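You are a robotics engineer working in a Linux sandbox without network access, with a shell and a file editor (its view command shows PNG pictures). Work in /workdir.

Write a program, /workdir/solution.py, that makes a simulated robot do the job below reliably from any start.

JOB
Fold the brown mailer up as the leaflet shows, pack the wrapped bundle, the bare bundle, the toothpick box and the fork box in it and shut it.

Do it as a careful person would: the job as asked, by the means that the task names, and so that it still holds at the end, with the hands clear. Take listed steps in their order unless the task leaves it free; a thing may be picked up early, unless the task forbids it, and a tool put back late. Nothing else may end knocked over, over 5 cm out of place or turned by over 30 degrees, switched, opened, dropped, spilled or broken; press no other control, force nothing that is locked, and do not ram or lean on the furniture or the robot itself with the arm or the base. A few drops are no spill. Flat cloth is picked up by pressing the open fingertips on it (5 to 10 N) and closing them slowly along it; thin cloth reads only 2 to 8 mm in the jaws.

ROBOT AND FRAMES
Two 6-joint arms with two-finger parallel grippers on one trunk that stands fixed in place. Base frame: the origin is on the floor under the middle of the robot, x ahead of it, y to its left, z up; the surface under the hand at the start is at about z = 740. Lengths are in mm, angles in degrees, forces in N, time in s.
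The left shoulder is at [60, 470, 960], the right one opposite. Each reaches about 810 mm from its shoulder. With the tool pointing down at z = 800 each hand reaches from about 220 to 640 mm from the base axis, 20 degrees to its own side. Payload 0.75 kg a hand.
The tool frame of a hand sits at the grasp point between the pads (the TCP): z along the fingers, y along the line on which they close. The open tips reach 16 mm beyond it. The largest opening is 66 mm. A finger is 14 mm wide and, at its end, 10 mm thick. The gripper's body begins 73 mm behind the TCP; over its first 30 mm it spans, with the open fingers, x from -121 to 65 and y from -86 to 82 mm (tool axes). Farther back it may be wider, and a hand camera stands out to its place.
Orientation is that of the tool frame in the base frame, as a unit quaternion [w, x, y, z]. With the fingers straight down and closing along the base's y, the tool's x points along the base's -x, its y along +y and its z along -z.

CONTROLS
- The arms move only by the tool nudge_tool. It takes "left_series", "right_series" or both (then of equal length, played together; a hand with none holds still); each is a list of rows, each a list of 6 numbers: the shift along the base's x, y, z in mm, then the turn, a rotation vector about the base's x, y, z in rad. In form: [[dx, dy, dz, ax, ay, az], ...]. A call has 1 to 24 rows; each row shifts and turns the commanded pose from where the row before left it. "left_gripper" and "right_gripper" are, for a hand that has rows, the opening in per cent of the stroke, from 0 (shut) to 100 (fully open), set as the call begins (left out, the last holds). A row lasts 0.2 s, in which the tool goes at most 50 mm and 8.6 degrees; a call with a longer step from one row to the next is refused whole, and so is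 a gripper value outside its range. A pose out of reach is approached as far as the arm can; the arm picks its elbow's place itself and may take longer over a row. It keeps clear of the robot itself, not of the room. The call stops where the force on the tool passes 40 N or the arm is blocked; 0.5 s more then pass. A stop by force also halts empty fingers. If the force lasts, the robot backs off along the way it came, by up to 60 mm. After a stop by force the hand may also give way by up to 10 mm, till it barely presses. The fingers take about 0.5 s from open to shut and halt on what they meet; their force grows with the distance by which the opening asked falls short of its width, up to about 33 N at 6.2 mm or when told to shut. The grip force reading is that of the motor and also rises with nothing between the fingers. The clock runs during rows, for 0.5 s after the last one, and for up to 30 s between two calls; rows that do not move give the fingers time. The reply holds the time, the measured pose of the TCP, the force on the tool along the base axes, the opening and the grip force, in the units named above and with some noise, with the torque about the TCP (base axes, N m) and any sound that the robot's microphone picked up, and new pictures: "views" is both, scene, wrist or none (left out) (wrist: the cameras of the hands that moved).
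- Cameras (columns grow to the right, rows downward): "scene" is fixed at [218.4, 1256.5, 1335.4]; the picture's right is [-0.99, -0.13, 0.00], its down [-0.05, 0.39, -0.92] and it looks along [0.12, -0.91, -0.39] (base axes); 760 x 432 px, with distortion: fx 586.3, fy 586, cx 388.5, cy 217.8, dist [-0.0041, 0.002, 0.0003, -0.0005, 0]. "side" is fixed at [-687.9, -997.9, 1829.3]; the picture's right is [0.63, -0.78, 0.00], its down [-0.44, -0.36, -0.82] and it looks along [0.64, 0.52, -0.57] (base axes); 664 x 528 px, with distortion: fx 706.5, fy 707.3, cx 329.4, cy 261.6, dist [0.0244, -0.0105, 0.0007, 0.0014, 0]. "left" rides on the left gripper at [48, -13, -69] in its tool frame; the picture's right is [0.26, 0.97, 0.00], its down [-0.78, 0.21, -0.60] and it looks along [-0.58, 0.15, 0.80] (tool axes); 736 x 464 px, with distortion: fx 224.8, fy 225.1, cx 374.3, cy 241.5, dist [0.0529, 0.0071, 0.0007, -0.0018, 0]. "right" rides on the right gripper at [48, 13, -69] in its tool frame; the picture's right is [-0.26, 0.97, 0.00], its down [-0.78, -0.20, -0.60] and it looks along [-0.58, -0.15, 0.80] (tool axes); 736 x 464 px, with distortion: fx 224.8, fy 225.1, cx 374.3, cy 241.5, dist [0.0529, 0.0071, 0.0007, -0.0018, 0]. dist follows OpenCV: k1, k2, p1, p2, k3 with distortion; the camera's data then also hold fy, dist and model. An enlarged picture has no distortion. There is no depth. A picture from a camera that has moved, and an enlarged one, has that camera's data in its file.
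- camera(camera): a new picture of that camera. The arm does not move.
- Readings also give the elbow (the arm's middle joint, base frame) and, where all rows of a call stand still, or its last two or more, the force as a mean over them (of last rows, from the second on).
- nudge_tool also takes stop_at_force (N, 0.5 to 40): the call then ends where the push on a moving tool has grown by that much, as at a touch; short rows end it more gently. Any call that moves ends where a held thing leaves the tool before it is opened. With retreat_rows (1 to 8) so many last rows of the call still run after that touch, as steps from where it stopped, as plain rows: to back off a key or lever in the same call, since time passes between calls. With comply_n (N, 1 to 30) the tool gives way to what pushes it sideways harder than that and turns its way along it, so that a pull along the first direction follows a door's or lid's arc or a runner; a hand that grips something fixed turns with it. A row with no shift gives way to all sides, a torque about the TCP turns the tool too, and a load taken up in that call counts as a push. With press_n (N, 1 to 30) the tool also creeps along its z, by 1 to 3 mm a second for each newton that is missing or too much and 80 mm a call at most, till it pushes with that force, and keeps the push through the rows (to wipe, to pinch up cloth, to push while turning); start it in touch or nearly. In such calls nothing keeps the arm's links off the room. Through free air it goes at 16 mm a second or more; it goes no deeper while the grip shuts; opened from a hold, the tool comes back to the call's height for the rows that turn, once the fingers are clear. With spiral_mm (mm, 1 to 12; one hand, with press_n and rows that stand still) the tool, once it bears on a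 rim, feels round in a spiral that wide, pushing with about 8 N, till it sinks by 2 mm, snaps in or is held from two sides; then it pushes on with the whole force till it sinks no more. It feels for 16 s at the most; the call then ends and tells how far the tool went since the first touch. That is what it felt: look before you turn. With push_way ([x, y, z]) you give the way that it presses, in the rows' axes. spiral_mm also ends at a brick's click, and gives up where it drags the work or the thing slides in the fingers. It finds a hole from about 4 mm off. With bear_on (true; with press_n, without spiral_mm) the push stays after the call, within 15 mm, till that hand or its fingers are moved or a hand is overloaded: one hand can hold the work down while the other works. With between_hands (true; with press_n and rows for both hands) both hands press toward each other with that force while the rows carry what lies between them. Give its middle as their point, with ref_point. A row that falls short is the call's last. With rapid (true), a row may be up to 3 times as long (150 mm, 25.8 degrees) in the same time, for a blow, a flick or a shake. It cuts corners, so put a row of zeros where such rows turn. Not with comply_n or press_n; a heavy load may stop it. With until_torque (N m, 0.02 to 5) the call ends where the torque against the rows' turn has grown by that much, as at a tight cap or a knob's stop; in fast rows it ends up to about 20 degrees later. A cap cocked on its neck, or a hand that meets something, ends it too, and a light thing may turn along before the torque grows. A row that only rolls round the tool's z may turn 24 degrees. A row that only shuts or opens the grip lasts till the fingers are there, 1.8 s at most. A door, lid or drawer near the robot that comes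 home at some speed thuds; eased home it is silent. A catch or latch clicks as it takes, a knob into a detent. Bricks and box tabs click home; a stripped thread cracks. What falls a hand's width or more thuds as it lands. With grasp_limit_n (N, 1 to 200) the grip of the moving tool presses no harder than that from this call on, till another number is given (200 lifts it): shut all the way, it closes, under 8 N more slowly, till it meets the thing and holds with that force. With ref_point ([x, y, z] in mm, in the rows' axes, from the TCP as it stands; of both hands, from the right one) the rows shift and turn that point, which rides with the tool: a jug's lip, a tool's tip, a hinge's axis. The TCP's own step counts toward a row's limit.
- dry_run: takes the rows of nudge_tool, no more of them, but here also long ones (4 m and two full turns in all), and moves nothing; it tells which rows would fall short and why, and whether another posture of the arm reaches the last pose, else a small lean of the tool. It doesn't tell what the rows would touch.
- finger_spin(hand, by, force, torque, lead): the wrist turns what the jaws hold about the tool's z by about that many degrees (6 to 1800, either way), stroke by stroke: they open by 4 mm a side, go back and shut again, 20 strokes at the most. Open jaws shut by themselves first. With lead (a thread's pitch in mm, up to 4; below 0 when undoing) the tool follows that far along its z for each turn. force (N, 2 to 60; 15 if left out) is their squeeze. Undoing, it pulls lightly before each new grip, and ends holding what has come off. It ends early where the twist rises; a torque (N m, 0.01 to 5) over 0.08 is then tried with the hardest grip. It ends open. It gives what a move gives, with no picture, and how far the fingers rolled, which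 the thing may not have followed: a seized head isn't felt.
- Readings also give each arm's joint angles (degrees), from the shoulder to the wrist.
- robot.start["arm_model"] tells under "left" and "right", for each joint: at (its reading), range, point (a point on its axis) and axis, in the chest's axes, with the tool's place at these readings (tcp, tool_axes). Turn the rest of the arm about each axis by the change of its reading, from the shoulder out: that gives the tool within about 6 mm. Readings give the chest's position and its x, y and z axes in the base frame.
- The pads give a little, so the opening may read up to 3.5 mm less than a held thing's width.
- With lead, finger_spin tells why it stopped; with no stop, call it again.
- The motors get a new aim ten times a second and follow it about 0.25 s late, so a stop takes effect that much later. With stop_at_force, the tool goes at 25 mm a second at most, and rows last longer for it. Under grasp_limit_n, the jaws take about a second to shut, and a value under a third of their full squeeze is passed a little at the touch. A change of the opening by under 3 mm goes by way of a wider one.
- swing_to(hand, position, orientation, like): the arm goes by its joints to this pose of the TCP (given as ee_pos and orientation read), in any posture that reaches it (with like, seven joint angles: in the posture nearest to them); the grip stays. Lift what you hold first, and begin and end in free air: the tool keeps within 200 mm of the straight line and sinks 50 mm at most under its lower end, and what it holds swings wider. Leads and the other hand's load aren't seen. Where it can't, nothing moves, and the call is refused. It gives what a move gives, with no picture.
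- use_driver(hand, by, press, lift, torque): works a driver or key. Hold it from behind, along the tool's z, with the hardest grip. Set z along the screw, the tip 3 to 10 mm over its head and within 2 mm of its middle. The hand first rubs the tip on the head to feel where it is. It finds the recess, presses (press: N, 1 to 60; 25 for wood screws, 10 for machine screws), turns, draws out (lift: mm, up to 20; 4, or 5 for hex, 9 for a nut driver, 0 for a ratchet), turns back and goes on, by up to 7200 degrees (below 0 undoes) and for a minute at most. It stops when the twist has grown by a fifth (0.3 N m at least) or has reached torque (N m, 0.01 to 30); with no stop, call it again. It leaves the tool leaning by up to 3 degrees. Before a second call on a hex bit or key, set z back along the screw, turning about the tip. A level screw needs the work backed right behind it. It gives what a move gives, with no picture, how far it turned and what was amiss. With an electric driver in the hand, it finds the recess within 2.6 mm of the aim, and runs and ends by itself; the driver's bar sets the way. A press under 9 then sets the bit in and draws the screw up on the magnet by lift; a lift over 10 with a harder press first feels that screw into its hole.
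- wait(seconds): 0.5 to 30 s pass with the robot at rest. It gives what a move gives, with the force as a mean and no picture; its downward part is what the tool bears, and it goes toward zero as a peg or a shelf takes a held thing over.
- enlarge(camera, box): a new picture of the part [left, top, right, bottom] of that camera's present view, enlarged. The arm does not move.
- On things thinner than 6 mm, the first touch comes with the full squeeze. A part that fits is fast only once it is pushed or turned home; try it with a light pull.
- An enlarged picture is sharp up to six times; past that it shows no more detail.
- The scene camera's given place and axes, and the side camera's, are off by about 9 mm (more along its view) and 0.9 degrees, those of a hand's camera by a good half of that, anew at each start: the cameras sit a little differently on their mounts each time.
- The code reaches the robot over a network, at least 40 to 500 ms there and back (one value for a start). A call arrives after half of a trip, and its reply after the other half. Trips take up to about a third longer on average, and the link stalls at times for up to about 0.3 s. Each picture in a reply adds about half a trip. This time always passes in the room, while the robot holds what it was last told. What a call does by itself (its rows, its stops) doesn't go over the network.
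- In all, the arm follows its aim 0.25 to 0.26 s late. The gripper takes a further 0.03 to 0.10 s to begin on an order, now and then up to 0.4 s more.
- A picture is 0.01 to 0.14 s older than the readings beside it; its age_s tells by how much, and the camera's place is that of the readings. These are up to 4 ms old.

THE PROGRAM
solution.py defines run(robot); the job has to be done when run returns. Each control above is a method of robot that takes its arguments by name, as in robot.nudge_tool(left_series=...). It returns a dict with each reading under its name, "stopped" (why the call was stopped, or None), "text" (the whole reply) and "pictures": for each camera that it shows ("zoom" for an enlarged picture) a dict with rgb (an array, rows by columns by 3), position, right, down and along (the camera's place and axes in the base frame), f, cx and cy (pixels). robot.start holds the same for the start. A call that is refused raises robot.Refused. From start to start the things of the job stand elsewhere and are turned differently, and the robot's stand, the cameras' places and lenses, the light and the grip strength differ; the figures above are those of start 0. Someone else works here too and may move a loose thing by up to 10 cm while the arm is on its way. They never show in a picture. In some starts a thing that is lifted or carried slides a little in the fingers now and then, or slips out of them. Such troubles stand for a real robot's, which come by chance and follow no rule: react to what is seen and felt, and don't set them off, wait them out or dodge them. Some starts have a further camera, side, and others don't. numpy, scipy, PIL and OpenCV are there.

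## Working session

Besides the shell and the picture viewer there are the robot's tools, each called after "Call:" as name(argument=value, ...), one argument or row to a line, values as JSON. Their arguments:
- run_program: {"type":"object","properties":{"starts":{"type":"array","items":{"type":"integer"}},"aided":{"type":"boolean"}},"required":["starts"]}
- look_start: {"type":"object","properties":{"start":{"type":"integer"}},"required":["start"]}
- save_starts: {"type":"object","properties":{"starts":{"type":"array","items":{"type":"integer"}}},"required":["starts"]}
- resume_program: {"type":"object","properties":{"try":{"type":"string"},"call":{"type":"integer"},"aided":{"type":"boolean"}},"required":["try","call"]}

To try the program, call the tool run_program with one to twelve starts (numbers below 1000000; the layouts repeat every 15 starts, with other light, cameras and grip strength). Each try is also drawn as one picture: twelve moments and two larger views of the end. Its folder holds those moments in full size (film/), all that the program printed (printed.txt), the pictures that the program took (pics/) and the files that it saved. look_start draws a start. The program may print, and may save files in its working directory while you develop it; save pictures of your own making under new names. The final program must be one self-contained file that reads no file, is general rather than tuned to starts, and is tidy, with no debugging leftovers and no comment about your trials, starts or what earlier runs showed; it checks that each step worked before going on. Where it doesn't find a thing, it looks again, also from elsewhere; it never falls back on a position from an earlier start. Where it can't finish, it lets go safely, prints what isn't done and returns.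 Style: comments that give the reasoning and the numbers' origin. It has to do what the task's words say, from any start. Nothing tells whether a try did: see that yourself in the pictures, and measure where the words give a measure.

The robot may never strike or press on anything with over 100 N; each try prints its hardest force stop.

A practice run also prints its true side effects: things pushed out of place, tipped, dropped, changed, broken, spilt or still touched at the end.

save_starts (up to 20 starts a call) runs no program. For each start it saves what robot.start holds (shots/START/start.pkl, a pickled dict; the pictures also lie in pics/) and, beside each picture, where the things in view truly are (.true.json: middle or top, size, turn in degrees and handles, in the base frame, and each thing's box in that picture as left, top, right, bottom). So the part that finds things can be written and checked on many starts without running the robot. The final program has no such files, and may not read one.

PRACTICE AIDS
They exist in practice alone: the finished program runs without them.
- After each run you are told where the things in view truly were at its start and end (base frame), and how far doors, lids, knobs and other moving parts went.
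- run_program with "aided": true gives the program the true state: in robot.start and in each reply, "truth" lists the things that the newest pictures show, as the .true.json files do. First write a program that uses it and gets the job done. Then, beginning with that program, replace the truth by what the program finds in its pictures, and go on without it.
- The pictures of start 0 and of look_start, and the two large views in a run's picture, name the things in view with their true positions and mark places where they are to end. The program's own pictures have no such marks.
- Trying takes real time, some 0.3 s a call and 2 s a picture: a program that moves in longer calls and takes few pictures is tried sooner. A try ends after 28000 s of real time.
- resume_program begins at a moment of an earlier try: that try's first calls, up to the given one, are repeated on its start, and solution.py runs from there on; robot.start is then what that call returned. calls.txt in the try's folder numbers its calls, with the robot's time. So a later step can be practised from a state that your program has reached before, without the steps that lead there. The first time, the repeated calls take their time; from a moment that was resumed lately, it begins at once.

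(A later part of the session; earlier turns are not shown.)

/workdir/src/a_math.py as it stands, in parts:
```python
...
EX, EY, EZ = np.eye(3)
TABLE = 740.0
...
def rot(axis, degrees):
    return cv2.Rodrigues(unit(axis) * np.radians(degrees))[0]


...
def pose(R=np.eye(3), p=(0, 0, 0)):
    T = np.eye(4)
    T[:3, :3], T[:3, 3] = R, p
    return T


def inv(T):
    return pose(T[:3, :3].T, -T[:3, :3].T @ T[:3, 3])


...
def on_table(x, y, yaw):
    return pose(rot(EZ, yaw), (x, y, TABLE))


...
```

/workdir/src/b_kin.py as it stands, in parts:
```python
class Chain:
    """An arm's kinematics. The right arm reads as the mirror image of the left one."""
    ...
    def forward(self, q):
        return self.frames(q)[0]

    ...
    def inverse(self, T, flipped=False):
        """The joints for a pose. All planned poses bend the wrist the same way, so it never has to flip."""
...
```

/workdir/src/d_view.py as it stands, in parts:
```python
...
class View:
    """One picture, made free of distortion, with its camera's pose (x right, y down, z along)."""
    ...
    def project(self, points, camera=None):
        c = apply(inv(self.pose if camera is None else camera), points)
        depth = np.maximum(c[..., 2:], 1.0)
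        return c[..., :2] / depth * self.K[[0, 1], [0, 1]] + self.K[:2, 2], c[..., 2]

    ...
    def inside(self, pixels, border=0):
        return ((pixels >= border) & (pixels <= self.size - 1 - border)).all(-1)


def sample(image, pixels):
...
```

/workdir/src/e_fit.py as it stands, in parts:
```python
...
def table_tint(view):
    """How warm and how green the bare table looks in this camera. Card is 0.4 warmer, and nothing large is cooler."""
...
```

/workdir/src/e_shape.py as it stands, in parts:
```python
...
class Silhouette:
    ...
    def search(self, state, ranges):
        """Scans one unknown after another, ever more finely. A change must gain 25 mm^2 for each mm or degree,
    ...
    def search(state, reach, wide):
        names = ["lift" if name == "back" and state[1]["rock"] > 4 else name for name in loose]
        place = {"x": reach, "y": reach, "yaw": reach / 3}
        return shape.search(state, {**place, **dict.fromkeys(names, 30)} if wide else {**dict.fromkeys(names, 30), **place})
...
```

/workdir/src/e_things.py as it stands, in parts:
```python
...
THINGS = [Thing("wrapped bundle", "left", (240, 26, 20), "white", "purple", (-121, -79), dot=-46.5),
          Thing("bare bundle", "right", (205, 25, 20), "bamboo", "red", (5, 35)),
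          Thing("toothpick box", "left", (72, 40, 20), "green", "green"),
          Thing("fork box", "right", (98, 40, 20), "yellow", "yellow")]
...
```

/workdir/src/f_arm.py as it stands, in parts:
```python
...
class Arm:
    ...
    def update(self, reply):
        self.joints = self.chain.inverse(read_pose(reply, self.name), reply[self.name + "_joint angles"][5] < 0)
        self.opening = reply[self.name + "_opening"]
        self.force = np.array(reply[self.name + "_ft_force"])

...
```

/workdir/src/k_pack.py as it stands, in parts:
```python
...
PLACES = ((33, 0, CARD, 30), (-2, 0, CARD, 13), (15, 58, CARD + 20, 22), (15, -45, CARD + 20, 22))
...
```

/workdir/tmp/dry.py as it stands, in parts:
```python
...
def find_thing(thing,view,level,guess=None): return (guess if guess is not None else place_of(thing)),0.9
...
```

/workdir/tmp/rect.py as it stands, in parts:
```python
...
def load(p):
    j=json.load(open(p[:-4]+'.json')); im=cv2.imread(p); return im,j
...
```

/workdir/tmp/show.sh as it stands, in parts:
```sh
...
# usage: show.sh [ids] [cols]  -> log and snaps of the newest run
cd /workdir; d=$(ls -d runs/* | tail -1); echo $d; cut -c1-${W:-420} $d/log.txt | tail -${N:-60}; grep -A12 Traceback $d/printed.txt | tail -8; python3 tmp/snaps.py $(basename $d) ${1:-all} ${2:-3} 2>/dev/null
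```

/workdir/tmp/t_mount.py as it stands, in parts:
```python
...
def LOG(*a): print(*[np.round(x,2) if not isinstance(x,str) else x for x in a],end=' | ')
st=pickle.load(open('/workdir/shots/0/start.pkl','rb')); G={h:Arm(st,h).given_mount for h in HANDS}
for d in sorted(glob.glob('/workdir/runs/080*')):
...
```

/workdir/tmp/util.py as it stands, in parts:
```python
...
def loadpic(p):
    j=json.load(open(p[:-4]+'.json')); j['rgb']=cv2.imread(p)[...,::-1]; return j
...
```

View /workdir/tmp/q.png

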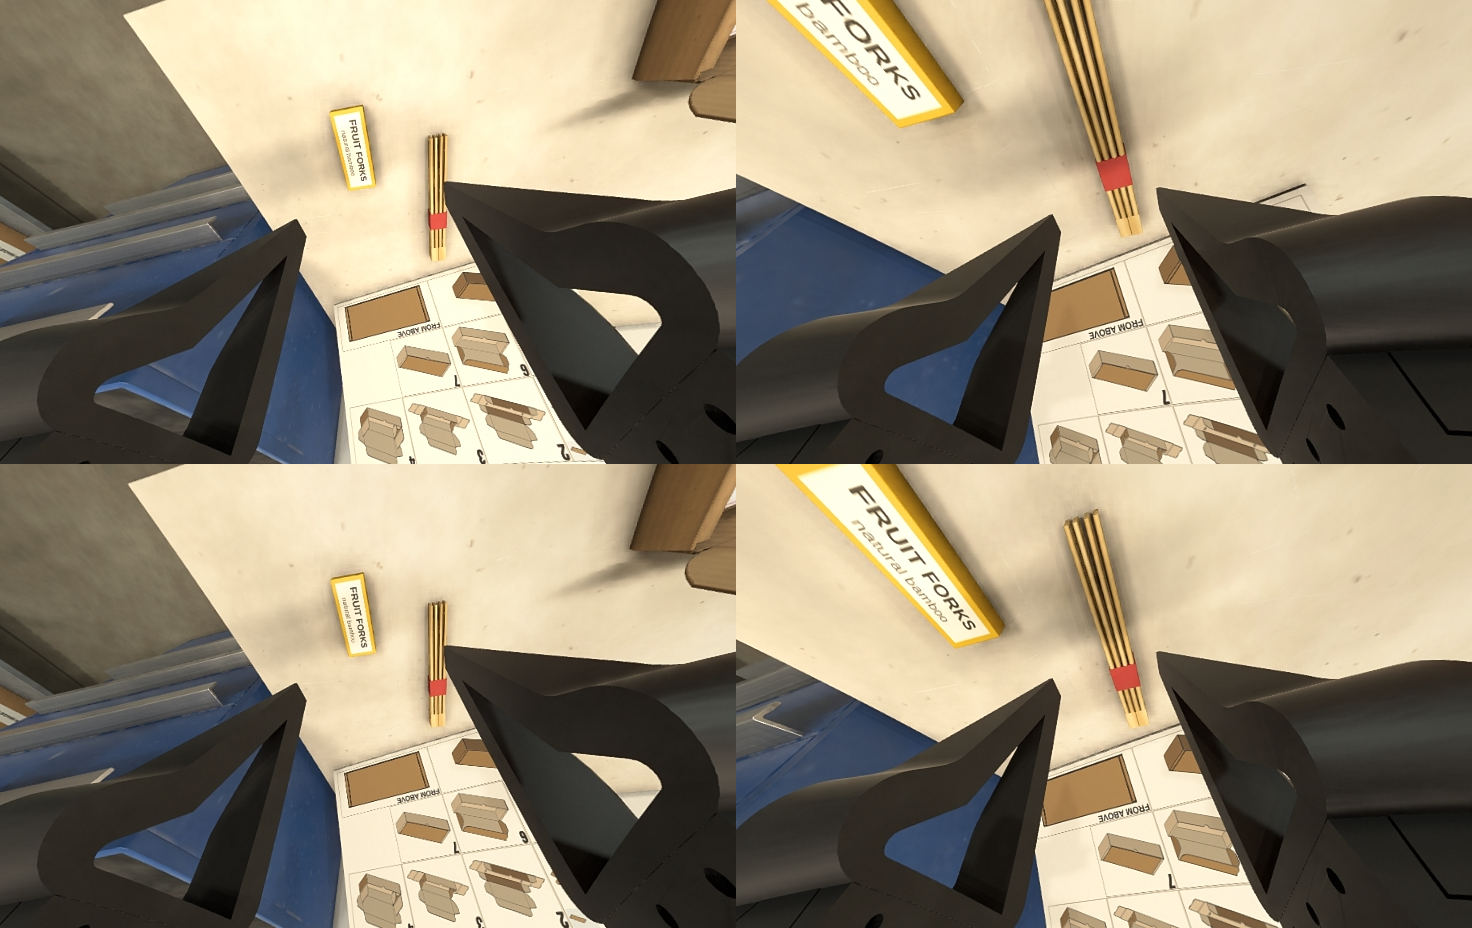

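View /workdir/tmp/p.png

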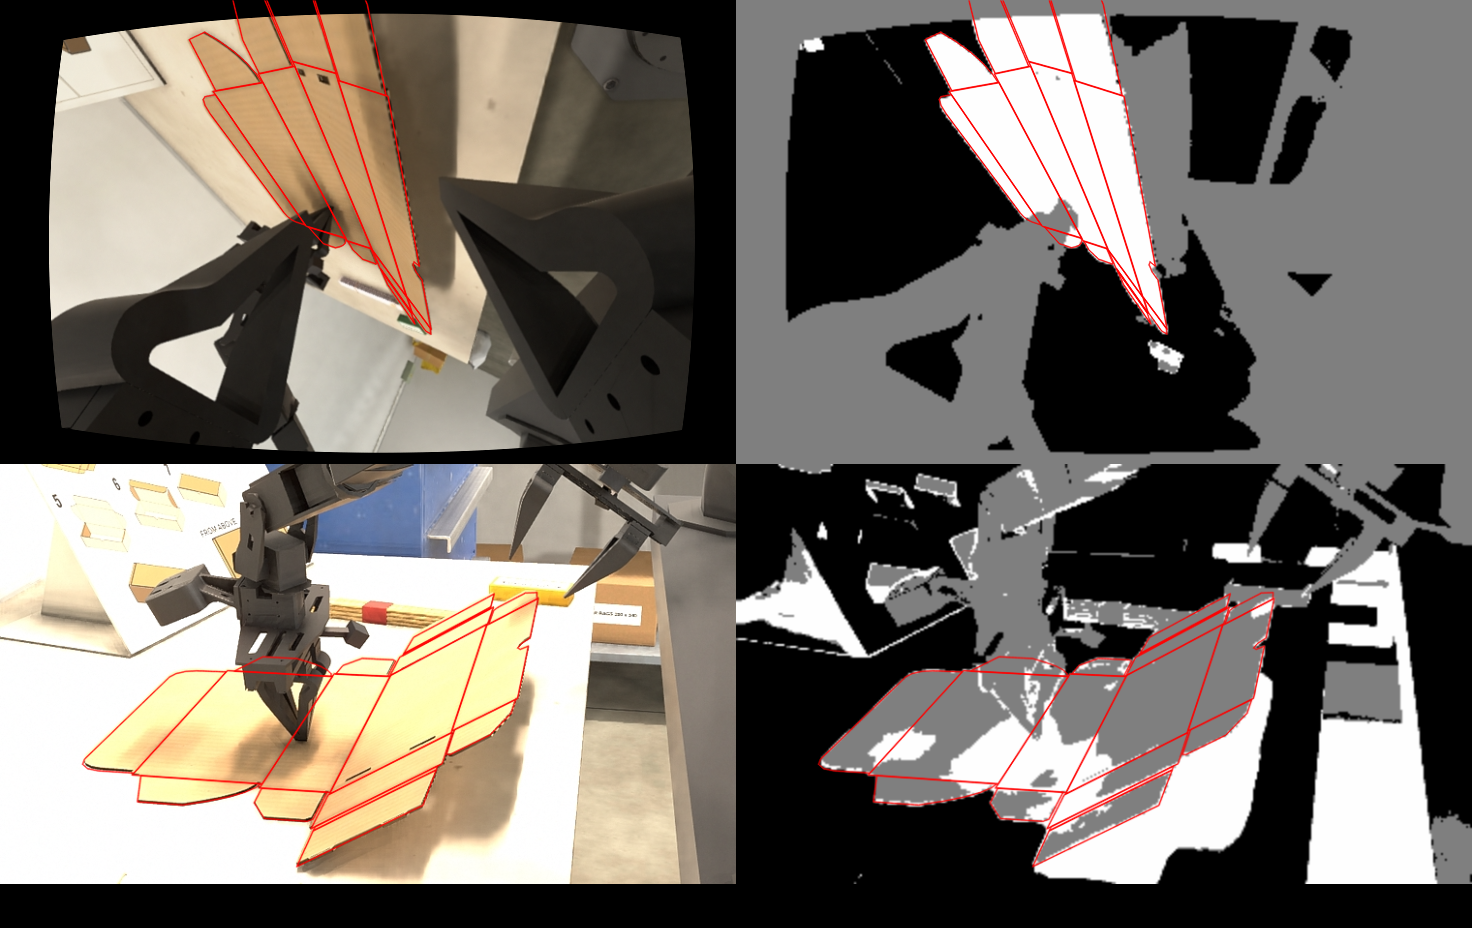

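```bash
cd /workdir; cat src/e_fit.py; cat src/g_calib.py; ls shots | tr '\n' ' '
```

```text
def lineage(name):
    """The hinges that move a panel."""
    return [] if name == "floor" else lineage(PANELS[name][0]) + [name]


MOVED_BY = np.array([[hinge in lineage(name) for hinge in HINGES] for name in NAMES])


def outline_points(view, poses):
    """Rim points that the model shows against something other than card: panel, place, pixel, outward way."""
    panel = RIM[:, 0].astype(int)
    T = np.array([poses[name] for name in NAMES])[panel]
    mid = np.einsum("nij,nj->ni", T[:, :3, :2], RIM[:, 1:3]) + T[:, :3, 3]
    out = np.einsum("nij,nj->ni", T[:, :3, :2], RIM[:, 3:5])
    face = T[:, :3, 2]
    eye = view.pose[:3, 3]
    # The plane through the eye and the edge touches the card at whichever face lies farther out.
    across = np.cross(np.cross(face, out), mid - eye)
    across *= np.sign((across * out).sum(1, keepdims=True)) / np.linalg.norm(across, axis=1, keepdims=True)
    points = mid + face * np.sign((across * face).sum(1, keepdims=True)) * CARD / 2
    pixels, depth = view.project(points)
    way = (across @ view.pose[:3, :3])[:, :2]
    way /= np.linalg.norm(way, axis=1, keepdims=True) + 1e-9
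    keep = (depth > 25) & view.inside(pixels, 4)
    _, reach = cast(poses, eye, mid - 0.7 * out - eye)
    keep &= reach > 1 - 2.5 / np.maximum(depth, 1)
    behind, _ = cast(poses, eye, view.rays(np.stack([pixels + way * 3, pixels + way * 6])))
    keep &= (behind < 0).all(0)
    return panel[keep], points[keep], pixels[keep], way[keep]


def peak(score, curve):
    """Per row: where the score is highest, refined by a parabola through the curve, and that score."""
    best = np.clip(score.argmax(1), 1, score.shape[1] - 2)
    rows = np.arange(len(best))
    a, b, c = curve[rows, best - 1], curve[rows, best], curve[rows, best + 1]
    return best + np.clip(0.5 * (a - c) / np.minimum(a - 2 * b + c, -1e-6), -1, 1), score[rows, best]


def find_outline(view, pixels, way, span):
    """Along each normal: the offset (px) of the step from warm card to paler ground, and a 0..1 weight."""
    steps = np.arange(-span - 5, span + 6)
    where = pixels[:, None] + way[:, None] * steps[None, :, None]
    warm, light = sample(view.warm, where), sample(view.light, where)
    n = len(steps) - 10

    def band(values, first):
        return sum(values[:, first + k:first + k + n] for k in range(3)) / 3
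    drop = band(warm, 1) - band(warm, 7)
    lit = np.minimum(band(light, 0), band(light, 8)) > view.dark
    slope = warm[:, 4:4 + n] - warm[:, 6:6 + n]
    score = np.where(lit & (drop > 0.18), slope, 0) * (1 - 0.5 * (steps[5:-5] / span) ** 2)
    offset, height = peak(score, slope)
    hidden = ~lit[:, max(0, span - 3):span + 4].any(1) & (height <= 0.04)
    return offset - span, np.where(hidden, -1.0, height > 0.04)


def pull_of(view, points, way):
    """Pixels gained along `way` per mm that each point moves, in the camera's axes; and the points in those axes."""
    c = apply(inv(view.pose), points)
    return np.column_stack([way, -(way * c[:, :2]).sum(1) / c[:, 2]]) * view.K[0, 0] / c[:, 2:], c


class Fit:
    """Fits the mailer's frame, its creases and the cameras' poses to the edges in some pictures.

    Each unknown is tied to its first value by a standard deviation; a crease without one stays as given.
    """

    def __init__(self, views, frame, angles, frame_sd, angle_sd, camera_sd, spans):
        self.views, self.frame, self.angles = views, frame, dict(angles)
        first = [frame, np.array([angles.get(name, 0.0) for name in HINGES])] + [view.pose for view in views]
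        sd = np.concatenate([frame_sd, [angle_sd.get(name, 0) for name in HINGES], *camera_sd])
        stiffness = 1 / np.maximum(sd, 1e-5) ** 2
        for span in spans:
            found = [self.measure(view, span) for view in views]
            for _ in range(3):
                J, miss, weight = self.linearise(found, span)
                now = np.array([self.angles.get(name, 0.0) for name in HINGES])
                drift = np.concatenate([untwist(inv(first[0]) @ self.frame), now - first[1]]
                                       + [untwist(inv(T) @ view.pose) for T, view in zip(first[2:], views)])
                # Wide searches find many wrong edges, so they count for less against the first values.
                self.evidence = J.T @ (J * weight[:, None])
                tie = stiffness * max(1.0, span / 3) ** 2
                step = np.linalg.solve(self.evidence + np.diag(tie), J.T @ (weight * miss) - tie * drift)
                self.frame = self.frame @ twist(step[:6])
                self.angles = dict(zip(HINGES, now + step[6:6 + len(HINGES)]))
                for k, view in enumerate(views):
                    view.pose = view.pose @ twist(step[6 + len(HINGES) + 6 * k:])
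        self.doubt = dict(zip(HINGES, np.sqrt(np.diag(np.linalg.inv(self.evidence + np.diag(stiffness))))[6:]))
        self.panel = np.concatenate([f[0] for f in found])
        self.matched = weight > 0.4
        self.share = self.matched.mean() if len(weight) else 0.0

    def measure(self, view, span):
        poses = panel_poses(self.frame, self.angles)
        panel, points, pixels, way = outline_points(view, poses)
        offset, weight = find_outline(view, pixels, way, span)
        seen = weight >= 0
        T = np.array([inv(poses[name]) for name in NAMES])[panel]
        flat = np.einsum("nij,nj->ni", T[:, :3, :3], points) + T[:, :3, 3]
        return panel[seen], flat[seen], (pixels + way * offset[:, None])[seen], way[seen], weight[seen]

    def linearise(self, found, span):
        poses = panel_poses(self.frame, self.angles)
        stack = np.array([poses[name] for name in NAMES])
        pivots = np.array([apply(poses[name], [*PANELS[name][1], 0]) for name in HINGES])
        axes = np.array([poses[name][:3, :3] @ np.cross([*PANELS[name][2], 0], EZ) for name in HINGES])
        blocks, misses, weights = [], [], []
        for k, (view, (panel, flat, target, way, weight)) in enumerate(zip(self.views, found)):
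            points = np.einsum("nij,nj->ni", stack[panel, :3, :3], flat) + stack[panel, :3, 3]
            miss = ((target - view.project(points)[0]) * way).sum(1)
            pull, c = pull_of(view, points, way)
            world = pull @ view.pose[:3, :3].T
            J = np.zeros((len(panel), 6 + len(HINGES) + 6 * len(self.views)))
            J[:, :3] = world @ self.frame[:3, :3]
            J[:, 3:6] = np.cross(points - self.frame[:3, 3], world) @ self.frame[:3, :3]
            lever = np.cross(points[:, None] - pivots, world[:, None])
            J[:, 6:6 + len(HINGES)] = np.radians((lever * axes).sum(2)) * MOVED_BY[panel]
            J[:, 6 + len(HINGES) + 6 * k:][:, :6] = np.column_stack([-pull, -np.cross(c, pull)])
            blocks.append(J)
            misses.append(miss)
            weights.append(weight / (1 + (miss / (0.3 * span)) ** 2) ** 2)
        return np.concatenate(blocks), np.concatenate(misses), np.concatenate(weights)


def table_tint(view):
    """How warm and how green the bare table looks in this camera. Card is 0.4 warmer, and nothing large is cooler."""
    grid = np.stack(np.meshgrid(np.arange(270, 640, 8.0), np.arange(-450, 500, 8.0), [TABLE]), -1).reshape(-1, 3)
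    pixels, depth = view.project(grid)
    pixels = pixels[view.inside(pixels) & (depth > 20)]
    pixels = pixels[sample(view.light, pixels) > view.dark + 0.3]
    if len(pixels) < 50:
        raise Trouble("a picture does not show the table")
    chroma = np.column_stack([sample(view.warm, pixels), sample(view.green, pixels)])
    return np.median(chroma[chroma[:, 0] < np.percentile(chroma[:, 0], 15) + 0.18], 0)


def find_blank(view):
    """The flat blank's rough frame, as seen from the view's pose, and the share of the picture that agrees."""
    cell, corner = 5.0, np.array([-50.0, -550.0])
    grid = np.stack(np.meshgrid(corner[0] + cell * np.arange(200), corner[1] + cell * np.arange(220), [TABLE]), -1)[:, :, 0]
    pixels, depth = view.project(grid)
    warm = sample(view.warm, pixels) - table_tint(view)[0]
    seen = view.inside(pixels) & (depth > 20) & (sample(view.light, pixels) > view.dark)
    card = (np.where((warm > 0.22) & (warm < 0.65), 1, -1) * seen).astype(np.float32)
    around = np.stack(np.meshgrid(*[cell * np.arange(-62, 63)] * 2), -1)
    best = (-np.inf,)
    for yaw in np.arange(-45.0, 46, 3):
        shape = (panel_at(around @ rot(EZ, yaw)[:2, :2]) >= 0).astype(np.uint8)
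        template = (2.0 * shape - cv2.dilate(shape, np.ones((11, 11), np.uint8))).astype(np.float32)
        _, score, _, at = cv2.minMaxLoc(cv2.matchTemplate(card, template, cv2.TM_CCORR))
        if score > best[0]:
            shown = (np.abs(template) * seen[at[1]:at[1] + 125, at[0]:at[0] + 125]).sum()
            best = (score, on_table(*(corner + cell * (np.array(at) + 62)), yaw), score / max(shown, 2000))
    return best[1], best[2]


def finger_edges():
    """Points on the outline of the open fingers' ends (tool frame), the outline's way there, and the way out."""
    rows = []
    for s in (1, -1):
        for u in np.arange(3.0, 36, 3):
            rows.append([(8.3 + 0.2 * u, s * (OPEN / 2 + 2.3 + 0.434 * u), 16 - u), (0.2, s * 0.434, -1), (1, s * 0.3, 0.3)])
            rows.append([(-1.5 - 0.361 * u, s * (OPEN / 2 + 0.099 * u), 16 - u), (-0.361, s * 0.099, -1), (-1, -s, 0)])
        rows += [[(x, s * OPEN / 2, 16), (1, 0, 0), (0, -s, 1)] for x in (1.0, 3.4, 5.8)]
    return np.array(rows).transpose(1, 0, 2)


MOUNT_SD = spread((3, 3, 6), 0.35)       # the task's "good half" of 9 mm and 0.9 degrees, most along the view


def fit_mount(views, given):
    """Where a hand camera sits in the tool frame, from its open black fingers; also that fit's information."""
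    points, along, outward = finger_edges()
    view = views[0]
    grey = np.median([v.rgb.astype(np.float32).mean(2) for v in views], 0).astype(np.float32)

    def fit(x):
        for span in (26, 16, 8, 4, 3):
            mount = given @ twist(x)
            pixels = view.project(points, mount)[0]
            way = (view.project(points + along, mount)[0] - pixels)[:, ::-1] * [1, -1]
            way *= (np.sign(((view.project(points + outward, mount)[0] - pixels) * way).sum(1)) / np.hypot(*way.T))[:, None]
            offsets = np.arange(-span - 3, span + 4)
            profile = sample(grey, pixels[:, None] + way[:, None] * offsets[None, :, None])
            slope = profile[:, 4:-2] - profile[:, 2:-4]
            offset, height = peak(slope * (profile[:, 6:] > 1.6 * profile[:, :-6]), slope)
            target, seen = pixels + way * (offset - span)[:, None], height > 12

            def misses(x):
                miss = ((view.project(points, given @ twist(x))[0] - target) * way).sum(1)
                return np.concatenate([miss * seen / max(0.7, span / 6), x / MOUNT_SD])
            result = least_squares(misses, x, loss="cauchy", x_scale=MOUNT_SD)
            x = result.x
        return (seen & (np.abs(result.fun[:-6]) < 1.5)).mean(), given @ twist(x), result.jac.T @ result.jac
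    firsts = [MOUNT_SD * (*shift, 0, 0, 0) for shift in product((0, -2, 2), repeat=3)]
    share, mount, information = max(map(fit, firsts), key=lambda found: found[0])
    LOG("mount", share, untwist(inv(given) @ mount) * ([1] * 3 + [57] * 3))
    if share < 0.6:
        raise Trouble("a hand camera does not show its fingertips")
    return mount, information


# ---------------------------------------------------------------------------
# Calibration: the flat blank is a target of known shape for the hand cameras
# ---------------------------------------------------------------------------
OFFSET_SD = np.array([1.0, 1.5, 1.5, 2.5, 2.5, 2.5])      # degrees; together the task's 2 to 6
STILL = spread(0, 0)


def sight_blank(view):
    """A camera's pose in the flat blank's frame and the information on it, or None if the blank is not clear."""
    frame, agreement = find_blank(view)
    if agreement < 0.5:
        return None
    fit = Fit([view], frame, {}, STILL, {}, [spread(20, 4)], (20, 14, 10, 6, 4, 3, 3))
    if fit.matched.sum() < 60 or fit.share < 0.6:
        return None
    return inv(frame) @ view.pose, fit.evidence[-6:, -6:]


def calibrate(arms, sightings, mounts, frames):
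    """Sets the arms' joint offsets and camera mounts; returns the blank's frames.

    A sighting is (hand, joint readings, number of the blank's frame, camera pose in it, information).
    """
    # The joints' play lets a camera lie about 0.7 mm and 0.12 degrees off any rigid model.
    play = np.diag(spread(0.7, 0.12) ** 2)
    roots = [np.linalg.cholesky(np.linalg.inv(np.linalg.inv(s[4] + 1e-4 * np.linalg.inv(play)) + play)).T for s in sightings]

    def unpack(x):
        hands = {hand: (x[12 * k:][:6], mounts[hand][0] @ twist(x[12 * k + 6:])) for k, hand in enumerate(HANDS)}
        return hands, [frame @ twist([*x[24 + 3 * k:][:2], 0, 0, 0, x[26 + 3 * k]]) for k, frame in enumerate(frames)]

    def misses(x):
        hands, placed = unpack(x)
        out = [root @ untwist(inv(placed[k] @ seen) @ arms[hand].chain.forward(q + hands[hand][0]) @ hands[hand][1])
               for root, (hand, q, k, seen, _) in zip(roots, sightings)]
        for k, hand in enumerate(HANDS):
            out += [x[12 * k:][:6] / OFFSET_SD, np.linalg.cholesky(mounts[hand][1]).T @ x[12 * k + 6:][:6]]
        return np.concatenate(out)
    result = least_squares(misses, np.zeros(24 + 3 * len(frames)), loss="soft_l1", f_scale=2.0, x_scale="jac")
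    hands, placed = unpack(result.x)
    for hand in HANDS:
        arms[hand].offset, arms[hand].mount = hands[hand]
    return placed, np.linalg.norm(result.fun[:6 * len(sightings)].reshape(-1, 6), axis=1)
0 1 10 11 12 13 14 2 3 4 5 6 7 8 9 
```

```bash
cd /workdir; cat > tmp/t43.py <<'E'
exec(open('/workdir/tmp/util.py').read())
import os
seen={}
for d in sorted(glob.glob('runs/*_start*'))+sorted(glob.glob('shots/*')):
    n=int(d.split('start')[-1].split('/')[-1])
    if n not in seen and os.path.exists(d+'/pics/000_scene.png') and os.path.exists(d+'/pics/000_left.png'): seen[n]=d
def table_px(view):
    grid = np.stack(np.meshgrid(np.arange(270, 640, 8.0), np.arange(-450, 500, 8.0), [TABLE]), -1).reshape(-1, 3)
    pixels, depth = view.project(grid)
    pixels = pixels[view.inside(pixels) & (depth > 20)]
    pixels = pixels[sample(view.light, pixels) > view.dark + 0.3]
    w=sample(view.warm,pixels); rgb=sample(view.rgb,pixels)
    m=w<np.percentile(w,15)+0.18
    return rgb[m],rgb[w>np.percentile(w,15)+0.3]
if __name__=='__main__':
  for n,d in sorted(seen.items()):
    o='%4d'%n
    for c in ('scene','left','right'):
        v=View(loadpic(d+'/pics/000_%s.png'%c)); t,k=table_px(v); tint=table_tint(v)
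        o+=' | %3d %3d %3d s%.1f c%.1f %5.2f %5.2f'%(*np.median(t,0),(t.max(1)>=252).mean(),(k.max(1)>=252).mean(),*tint)
    print(o)
E
python3 tmp/t43.py
```

```text
   0 | 142 146 140 s0.0 c0.0  0.01  0.03 | 154 159 155 s0.0 c0.0 -0.00  0.03 | 164 164 160 s0.0 c0.0  0.03  0.01
   1 | 241 220 193 s0.2 c0.0  0.21  0.02 | 212 196 173 s0.0 c0.0  0.20  0.02 | 244 225 198 s0.1 c0.0  0.20  0.02
   2 | 184 172 155 s0.0 c0.0  0.16  0.02 | 172 162 147 s0.0 c0.0  0.16  0.02 | 195 182 162 s0.0 c0.0  0.18  0.03
   3 | 197 186 161 s0.0 c0.0  0.20  0.04 | 186 177 158 s0.0 c0.0  0.16  0.03 | 190 176 153 s0.0 c0.0  0.21  0.03
   4 | 230 221 214 s0.0 c0.0  0.06 -0.01 | 224 216 206 s0.1 c0.0  0.08  0.00 | 212 206 195 s0.0 c0.0  0.08  0.01
   5 | 200 181 158 s0.0 c0.0  0.23  0.02 | 223 206 181 s0.1 c0.0  0.20  0.03 | 218 195 167 s0.0 c0.0  0.25  0.02
   6 | 216 207 184 s0.0 c0.0  0.15  0.04 | 203 190 166 s0.0 c0.0  0.18  0.03 | 226 211 183 s0.0 c0.0  0.20  0.03
   7 | 212 196 166 s0.0 c0.0  0.24  0.04 | 220 203 171 s0.0 c0.0  0.25  0.04 | 186 168 142 s0.0 c0.0  0.26  0.03
   8 | 180 174 160 s0.0 c0.0  0.11  0.02 | 173 158 147 s0.0 c0.0  0.16 -0.01 | 203 189 169 s0.0 c0.0  0.17  0.02
   9 | 200 198 186 s0.0 c0.0  0.07  0.02 | 220 211 194 s0.1 c0.0  0.12  0.02 | 202 194 179 s0.0 c0.0  0.12  0.02
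  10 | 179 170 160 s0.0 c0.0  0.11  0.00 | 194 179 167 s0.0 c0.0  0.14 -0.00 | 184 168 153 s0.0 c0.0  0.18  0.00
  11 | 196 170 146 s0.0 c0.0  0.29  0.00 | 194 180 160 s0.0 c0.0  0.18  0.02 | 193 175 152 s0.0 c0.0  0.22  0.02
  12 | 219 203 177 s0.0 c0.0  0.20  0.03 | 230 218 194 s0.0 c0.0  0.16  0.03 | 208 196 169 s0.0 c0.0  0.20  0.04
  13 | 201 182 154 s0.0 c0.0  0.26  0.03 | 176 171 153 s0.0 c0.0  0.14  0.04 | 188 176 152 s0.0 c0.0  0.20  0.04
  14 | 189 175 151 s0.0 c0.0  0.22  0.03 | 190 183 163 s0.0 c0.0  0.14  0.04 | 201 186 160 s0.0 c0.0  0.22  0.04
 301 | 186 178 167 s0.0 c0.0  0.10  0.01 | 196 185 174 s0.0 c0.0  0.11  0.00 | 186 178 167 s0.0 c0.0  0.10  0.01
 304 | 195 186 168 s0.0 c0.0  0.14  0.02 | 181 172 158 s0.0 c0.0  0.13  0.01 | 212 197 178 s0.0 c0.0  0.17  0.01
 305 | 189 185 173 s0.0 c0.0  0.09  0.02 | 205 200 186 s0.0 c0.0  0.10  0.02 | 227 211 190 s0.0 c0.0  0.17  0.01
 306 | 239 219 192 s0.3 c0.0  0.21  0.02 | 246 233 209 s0.3 c0.0  0.16  0.03 | 248 229 202 s0.4 c0.0  0.19  0.02
 307 | 195 181 163 s0.0 c0.0  0.17  0.01 | 199 191 173 s0.0 c0.0  0.14  0.03 | 206 201 185 s0.0 c0.0  0.09  0.03
 308 | 200 189 169 s0.0 c0.0  0.16  0.03 | 221 205 182 s0.1 c0.0  0.19  0.02 | 227 215 189 s0.0 c0.0  0.17  0.03
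 309 | 172 173 171 s0.0 c0.0  0.01  0.01 | 158 151 145 s0.0 c0.0  0.08  0.00 | 171 160 151 s0.0 c0.0  0.12 -0.00
 310 | 211 203 197 s0.0 c0.0  0.07 -0.01 | 226 218 210 s0.0 c0.0  0.06  0.00 | 221 218 214 s0.0 c0.0  0.03 -0.00
 311 | 204 182 158 s0.0 c0.0  0.25  0.01 | 201 188 171 s0.0 c0.0  0.15  0.01 | 246 221 196 s0.3 c0.0  0.21  0.01
 312 | 186 168 146 s0.0 c0.0  0.24  0.02 | 182 159 134 s0.0 c0.0  0.29  0.02 | 196 177 156 s0.0 c0.0  0.22  0.01
 313 | 142 141 133 s0.0 c0.0  0.07  0.03 | 151 151 140 s0.0 c0.0  0.08  0.04 | 162 167 158 s0.0 c0.0  0.03  0.04
 314 | 246 232 212 s0.2 c0.0  0.14  0.01 | 239 232 218 s0.0 c0.0  0.09  0.01 | 228 216 201 s0.0 c0.0  0.12  0.01
 319 | 247 225 187 s0.3 c0.0  0.26  0.04 | 255 253 220 s0.8 c0.0  0.14  0.05 | 255 245 207 s0.8 c0.0  0.20  0.06
 320 | 228 207 171 s0.0 c0.0  0.28  0.05 | 233 216 189 s0.2 c0.0  0.19  0.03 | 202 193 170 s0.0 c0.0  0.16  0.04
 321 | 206 199 184 s0.0 c0.0  0.11  0.02 | 242 234 214 s0.1 c0.0  0.12  0.03 | 195 185 165 s0.0 c0.0  0.16  0.03
 322 | 187 178 165 s0.0 c0.0  0.12  0.02 | 197 184 168 s0.0 c0.0  0.16  0.01 | 224 215 201 s0.0 c0.0  0.11  0.01
 323 | 197 181 162 s0.0 c0.0  0.19  0.01 | 182 175 165 s0.0 c0.0  0.10  0.01 | 198 185 169 s0.0 c0.0  0.15  0.01
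 324 | 223 204 174 s0.0 c0.0  0.24  0.03 | 204 193 165 s0.0 c0.0  0.21  0.05 | 253 230 198 s0.5 c0.0  0.24  0.03
 325 | 220 213 202 s0.0 c0.0  0.08  0.01 | 167 155 144 s0.0 c0.0  0.14 -0.00 | 208 195 182 s0.0 c0.0  0.12  0.00
 326 | 215 200 178 s0.0 c0.0  0.18  0.02 | 194 187 167 s0.0 c0.0  0.14  0.04 | 236 225 204 s0.0 c0.0  0.13  0.02
 327 | 228 208 183 s0.1 c0.0  0.21  0.02 | 186 176 160 s0.0 c0.0  0.14  0.02 | 211 197 176 s0.0 c0.0  0.18  0.02
 328 | 210 194 170 s0.0 c0.0  0.20  0.03 | 200 181 156 s0.0 c0.0  0.24  0.02 | 185 167 144 s0.0 c0.0  0.24  0.02
 329 | 223 208 188 s0.0 c0.0  0.16  0.02 | 254 254 232 s0.6 c0.0  0.08  0.04 | 219 216 195 s0.0 c0.0  0.11  0.04
 330 | 255 255 254 s1.0 c0.7  0.00  0.00 | 225 213 185 s0.0 c0.0  0.19  0.04 | 247 228 195 s0.3 c0.0  0.22  0.04
```

```bash
cd /workdir; cat > tmp/t44.py <<'E'
__name__='x'
exec(open('/workdir/tmp/t43.py').read())
R={c:[] for c in ('scene','left','right')}
for n,d in sorted(seen.items()):
    for c in R:
        v=View(loadpic(d+'/pics/000_%s.png'%c)); t,k=table_px(v)
        if len(k)<30: print(n,c,len(k)); continue
        lt,lk=np.log(np.median(t,0)+6),np.log(np.median(k,0)+6)
        row=[*(lk-lt),(lk-lt)[0]-(lk-lt)[2], lk[1]-(lk[0]+lk[2])/2, lt[1]-(lt[0]+lt[2])/2,len(k),len(t)]
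        if (t.max(1)>=252).mean()<0.35: R[c].append(row)
        else: print(n,c,np.median(k,0),np.array(row), 'card warm',lk[0]-lk[2])
for c in R: print(c,np.mean(R[c],0),np.std(R[c],0)*10,np.min(R[c],0)[3],np.max(R[c],0)[3])
E
python3 tmp/t44.py; cat tmp/t_look.py; ls runs/08[012]*/shot_*.pkl | wc -l; nproc
```

```text
306 right [201. 162. 117.] [  -0.2    -0.34   -0.53    0.32    0.05    0.02 1809.   1972.  ] card warm 0.5205344378929517
319 left [221. 183. 128.] [  -0.14   -0.32   -0.52    0.38    0.08    0.06 1762.   1983.  ] card warm 0.5271102175304918
319 right [210. 169. 115.] [  -0.19   -0.36   -0.57    0.38    0.08    0.06 1692.   1581.  ] card warm 0.579487862087424
324 right [200.  159.  111.5] [  -0.23   -0.36   -0.55    0.32    0.06    0.03 1370.   1317.  ] card warm 0.5614378352053677
329 left [215. 187. 138.] [  -0.16   -0.3    -0.5     0.34    0.08    0.04 1086.   1651.  ] card warm 0.42834940194175175
330 scene [254. 243. 170.] [  -0.     -0.05   -0.39    0.39    0.15    0.   1311.   3085.  ] card warm 0.3901976359773762
scene [  -0.22   -0.34   -0.54    0.32    0.05    0.02 2065.42 2981.87] [   0.29    0.29    0.29    0.1     0.14    0.12 1908.19 1286.37] 0.30162249028608645 0.35442280723793207
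left [  -0.21   -0.34   -0.54    0.33    0.05    0.02 1398.38 1673.92] [   0.34    0.37    0.36    0.11    0.16    0.14 2314.23 2071.11] 0.3017452819077988 0.3480512990427176
right [  -0.25   -0.38   -0.58    0.32    0.06    0.02 1476.69 1553.39] [   0.37    0.38    0.36    0.08    0.14    0.13 2293.37 1999.83] 0.3102847450460544 0.3404602777991679
exec(open('/workdir/tmp/util.py').read())
for p in sorted(sum([glob.glob('/workdir/runs/%s*/shot_[0-9][0-9][0-9].pkl'%a) for a in sys.argv[1:]],[])):
    d=load_shot(p); V=d['V']
    if 'tframe' not in d: continue
    ta=d['tangles']; tm=Silhouette(V,d['tframe']).misfit((d['tframe'],ta))
    if 'lift' in d['loose']: d['loose']=['back']
    if len(V)==3 and 'front' in d['loose'] and len(d['states'])==2: d['states']+=[(d['states'][0][0],{**d['states'][1][1],**e}) for e in (dict(front=1,back=32,rock=32),dict(front=66,back=30,rock=30),dict(front=1,back=1,rock=0),dict(front=77,back=45,rock=0))]
    t=time.time(); (f,an),mis=find_mailer(V,d['states'],d['loose']); e=inv(d['tframe'])@f
    print(p[14:-4].replace('start','').replace('shot_',''),'%.3f %.3f'%(tm,mis),e[:2,3].round(1),'%.1f'%yaw_of(e),' '.join('%s=%.0f/%.0f'%(brief(k),an[k],ta[k]) for k in an if abs(an[k]-ta[k])>2.5),'%.0fs'%(time.time()-t))
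363
2
```

```bash
cd /workdir; mkdir -p bak/c13a; cp -r src bak/c13a/; cat > tmp/ds.py <<'E'
# builds tmp/ds.pkl: thing pictures with calibrated poses and reference poses
exec(open('/workdir/tmp/util.py').read())
import os,re
out=[]
for d in sorted(glob.glob('runs/082_*'))+sorted(glob.glob('runs/080_start3[01][0467]')):
    L=open(d+'/log.txt').read().split('\n'); st=[l for l in L if l.startswith('STEP wrapped')]
    if not st: continue
    t0=float(st[0].split('t=')[1])
    cams=[float(l.split()[1]) for l in open(d+'/calls.txt') if l.strip().endswith('camera')]
    pics=[p for p in sorted(glob.glob(d+'/pics/*.png')) if ('left' in p or 'right' in p) and '/000_' not in p]
    if len(cams)!=len(pics): print(d,len(cams),len(pics)); continue
    pics=[p for p,t in zip(pics,cams) if t>t0+0.6]
    n,ck=pickle.load(open(sorted(glob.glob(d+'/ck_*.pkl'))[0],'rb')); A={}
    for h,a in ck['arms'].items():
        ch=Chain.__new__(Chain); ch.__dict__.update(a['chain']); A[h]=(ch,a)
    k=0; thing=None; T=None
    for l in L[L.index(st[0]):]:
        if l.startswith('STEP'):
            m=[t for t in THINGS if l.startswith('STEP '+t.name)]
            if not m: break
            thing=m[0]
        kind='seek' if l.startswith('seek') else 'look'+l.split()[1] if l.startswith(' look') else 'jaws' if l.startswith(' in jaws') else 'placed' if l.startswith('LOOK') else None
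        if l.startswith('HALT'): break
        if not kind: continue
        p=pics[k]; k+=3 if kind=='placed' else 1
        h='left' if 'left' in p else 'right'; ch,a=A[h]; v=View(loadpic(p))
        Rd=v.given@inv(a['given_mount']); q=ch.inverse(Rd); pose_=ch.forward(q+a['offset'])@a['mount']
        v.pose,v.tint=pose_,a['tint']; level=TABLE; guess=None
        if kind=='jaws': continue
        if kind=='placed':
            f=[float(x) for x in re.search(r'\[(.*?)\] (\S+)',l).group(1).split()]; yaw=float(re.search(r'\[(.*?)\] (\S+)',l).group(2))
            x,y,lv,_=PLACES[THINGS.index(thing)]; level=TABLE+lv
            guesses=[on_table(*f,yaw)@pose(rot(EZ,w),(x,y,lv+10)) for w in (90,-90)]
        else: guesses=[None if kind=='seek' else T]
        T2,ql=max((find_thing(thing,v,level,g) for g in guesses),key=lambda f:f[1])
        if ql>0.38: T=T2
        out.append(dict(p=p,start=d+'/pics/000_%s.png'%h,pose=pose_,thing=THINGS.index(thing),kind=kind,level=level,guesses=guesses,T=T2,q=ql))
    print(d,k,' '.join('%.2f'%o['q'] for o in out if o['p'].startswith(d)),flush=True)
pickle.dump(out,open('tmp/ds.pkl','wb'))
E
time python3 tmp/ds.py
```

```text
runs/082_start319 21 0.04 0.92 0.74 0.35 0.51 0.46 0.42 0.56 0.47 0.40 0.00 0.47 0.40 0.50 0.47 0.37 0.00 0.42
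runs/082_start320 30 0.59 0.00 0.70 0.00 0.00 0.76 0.50 0.71 0.96 0.00 0.88 0.00 0.66 0.00 0.85 0.90 0.86 0.00
runs/082_start321 28 0.91 0.89 0.88 0.76 0.70 0.71 0.75 0.63 0.92 0.89 0.87 0.79 0.82 0.93 0.90 0.92
runs/082_start322 28 0.59 0.89 0.84 0.70 0.65 0.69 0.73 0.61 0.90 0.92 0.92 0.79 0.86 0.92 0.97 0.91
runs/082_start323 30 0.80 0.55 0.92 0.88 0.00 0.74 0.71 0.71 0.67 0.77 0.00 0.00 0.92 0.00 0.00 0.98 0.87 0.00
runs/082_start324 28 0.93 0.87 0.78 0.78 0.58 0.66 0.70 0.59 0.89 0.88 0.83 0.74 0.81 0.89 0.93 0.93
runs/082_start325 28 0.58 0.87 0.91 0.77 0.79 0.71 0.71 0.74 0.58 0.90 0.89 0.53 0.24 0.87 0.91 0.71
runs/082_start326 30 0.93 0.89 0.88 0.74 0.00 0.00 0.75 0.71 0.76 0.67 0.92 0.93 0.92 0.81 0.76 0.93 0.92 0.93
runs/082_start327 28 0.92 0.91 0.90 0.66 0.71 0.71 0.74 0.67 0.89 0.87 0.89 0.79 0.88 0.93 0.89 0.94
runs/082_start328 28 0.93 0.89 0.84 0.72 0.69 0.68 0.68 0.56 0.84 0.87 0.87 0.76 0.81 0.91 0.92 0.91
runs/082_start329 28 0.89 0.85 0.83 0.67 0.67 0.73 0.75 0.62 0.82 0.81 0.89 0.72 0.92 0.96 0.98 0.93
runs/080_start304 10 0.92 0.90 0.90 0.68 0.51
runs/080_start306 28 0.92 0.86 0.84 0.74 0.72 0.64 0.67 0.62 0.91 0.90 0.84 0.74 0.69 0.89 0.89 0.90
runs/080_start307 4 0.93 0.90 0.90
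runs/080_start310 10 0.77 0.81 0.87 0.64 0.38
runs/080_start314 15 0.91 0.88 0.86 0.91 0.88 0.86 0.91 0.88 0.87 0.91 0.88 0.87 0.91 0.88 0.86
real	3m0.212s
user	2m54.928s
sys	0m4.700s
```

```bash
cd /workdir; python3 - <<'E'
s=open('tmp/ds.py').read()
s=s.replace("if t>t0+0.6]","if t>min(float(l.split()[1]) for l in open(d+'/calls.txt') if l.strip().endswith('nudge_tool') and float(l.split()[1])>t0+0.6)-0.05]")
s=s.replace("sorted(glob.glob('runs/082_*'))+sorted(glob.glob('runs/080_start3[01][0467]'))","sorted(glob.glob('runs/082_*'))+['runs/080_start306']")
open('tmp/ds.py','w').write(s)
E
python3 tmp/ds.py
```

```text
runs/082_start319 21 0.92 0.74 0.70 0.72 0.45 0.43 0.56 0.48 0.40 0.00 0.46 0.41 0.50 0.47 0.37 0.00 0.42 0.40
runs/082_start320 30 0.69 0.88 0.84 0.73 0.50 0.69 0.73 0.66 0.88 0.88 0.89 0.80 0.85 0.90 0.86 0.91 0.92 0.91
runs/082_start321 28 0.91 0.89 0.88 0.76 0.70 0.71 0.75 0.63 0.92 0.89 0.87 0.79 0.82 0.93 0.90 0.92
runs/082_start322 28 0.59 0.89 0.84 0.70 0.65 0.69 0.73 0.61 0.90 0.92 0.92 0.79 0.86 0.92 0.97 0.91
runs/082_start323 30 0.93 0.90 0.90 0.67 0.71 0.72 0.67 0.75 0.79 0.61 0.92 0.91 0.91 0.82 0.87 0.95 0.96 0.93
runs/082_start324 28 0.93 0.87 0.78 0.78 0.58 0.66 0.70 0.59 0.89 0.88 0.83 0.74 0.81 0.89 0.93 0.93
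runs/082_start325 28 0.91 0.90 0.91 0.72 0.70 0.72 0.72 0.65 0.90 0.89 0.89 0.78 0.87 0.91 0.95 0.93
runs/082_start326 30 0.93 0.89 0.88 0.74 0.00 0.00 0.75 0.71 0.76 0.67 0.92 0.93 0.92 0.81 0.76 0.93 0.92 0.93
runs/082_start327 28 0.92 0.91 0.90 0.66 0.71 0.71 0.74 0.67 0.89 0.87 0.89 0.79 0.88 0.93 0.89 0.94
runs/082_start328 28 0.93 0.89 0.84 0.72 0.69 0.68 0.68 0.56 0.84 0.87 0.87 0.76 0.81 0.91 0.92 0.91
runs/082_start329 28 0.89 0.85 0.83 0.67 0.67 0.73 0.75 0.62 0.82 0.81 0.89 0.72 0.92 0.96 0.98 0.93
runs/080_start306 28 0.92 0.86 0.84 0.74 0.72 0.64 0.67 0.62 0.91 0.90 0.84 0.74 0.69 0.89 0.89 0.90
```

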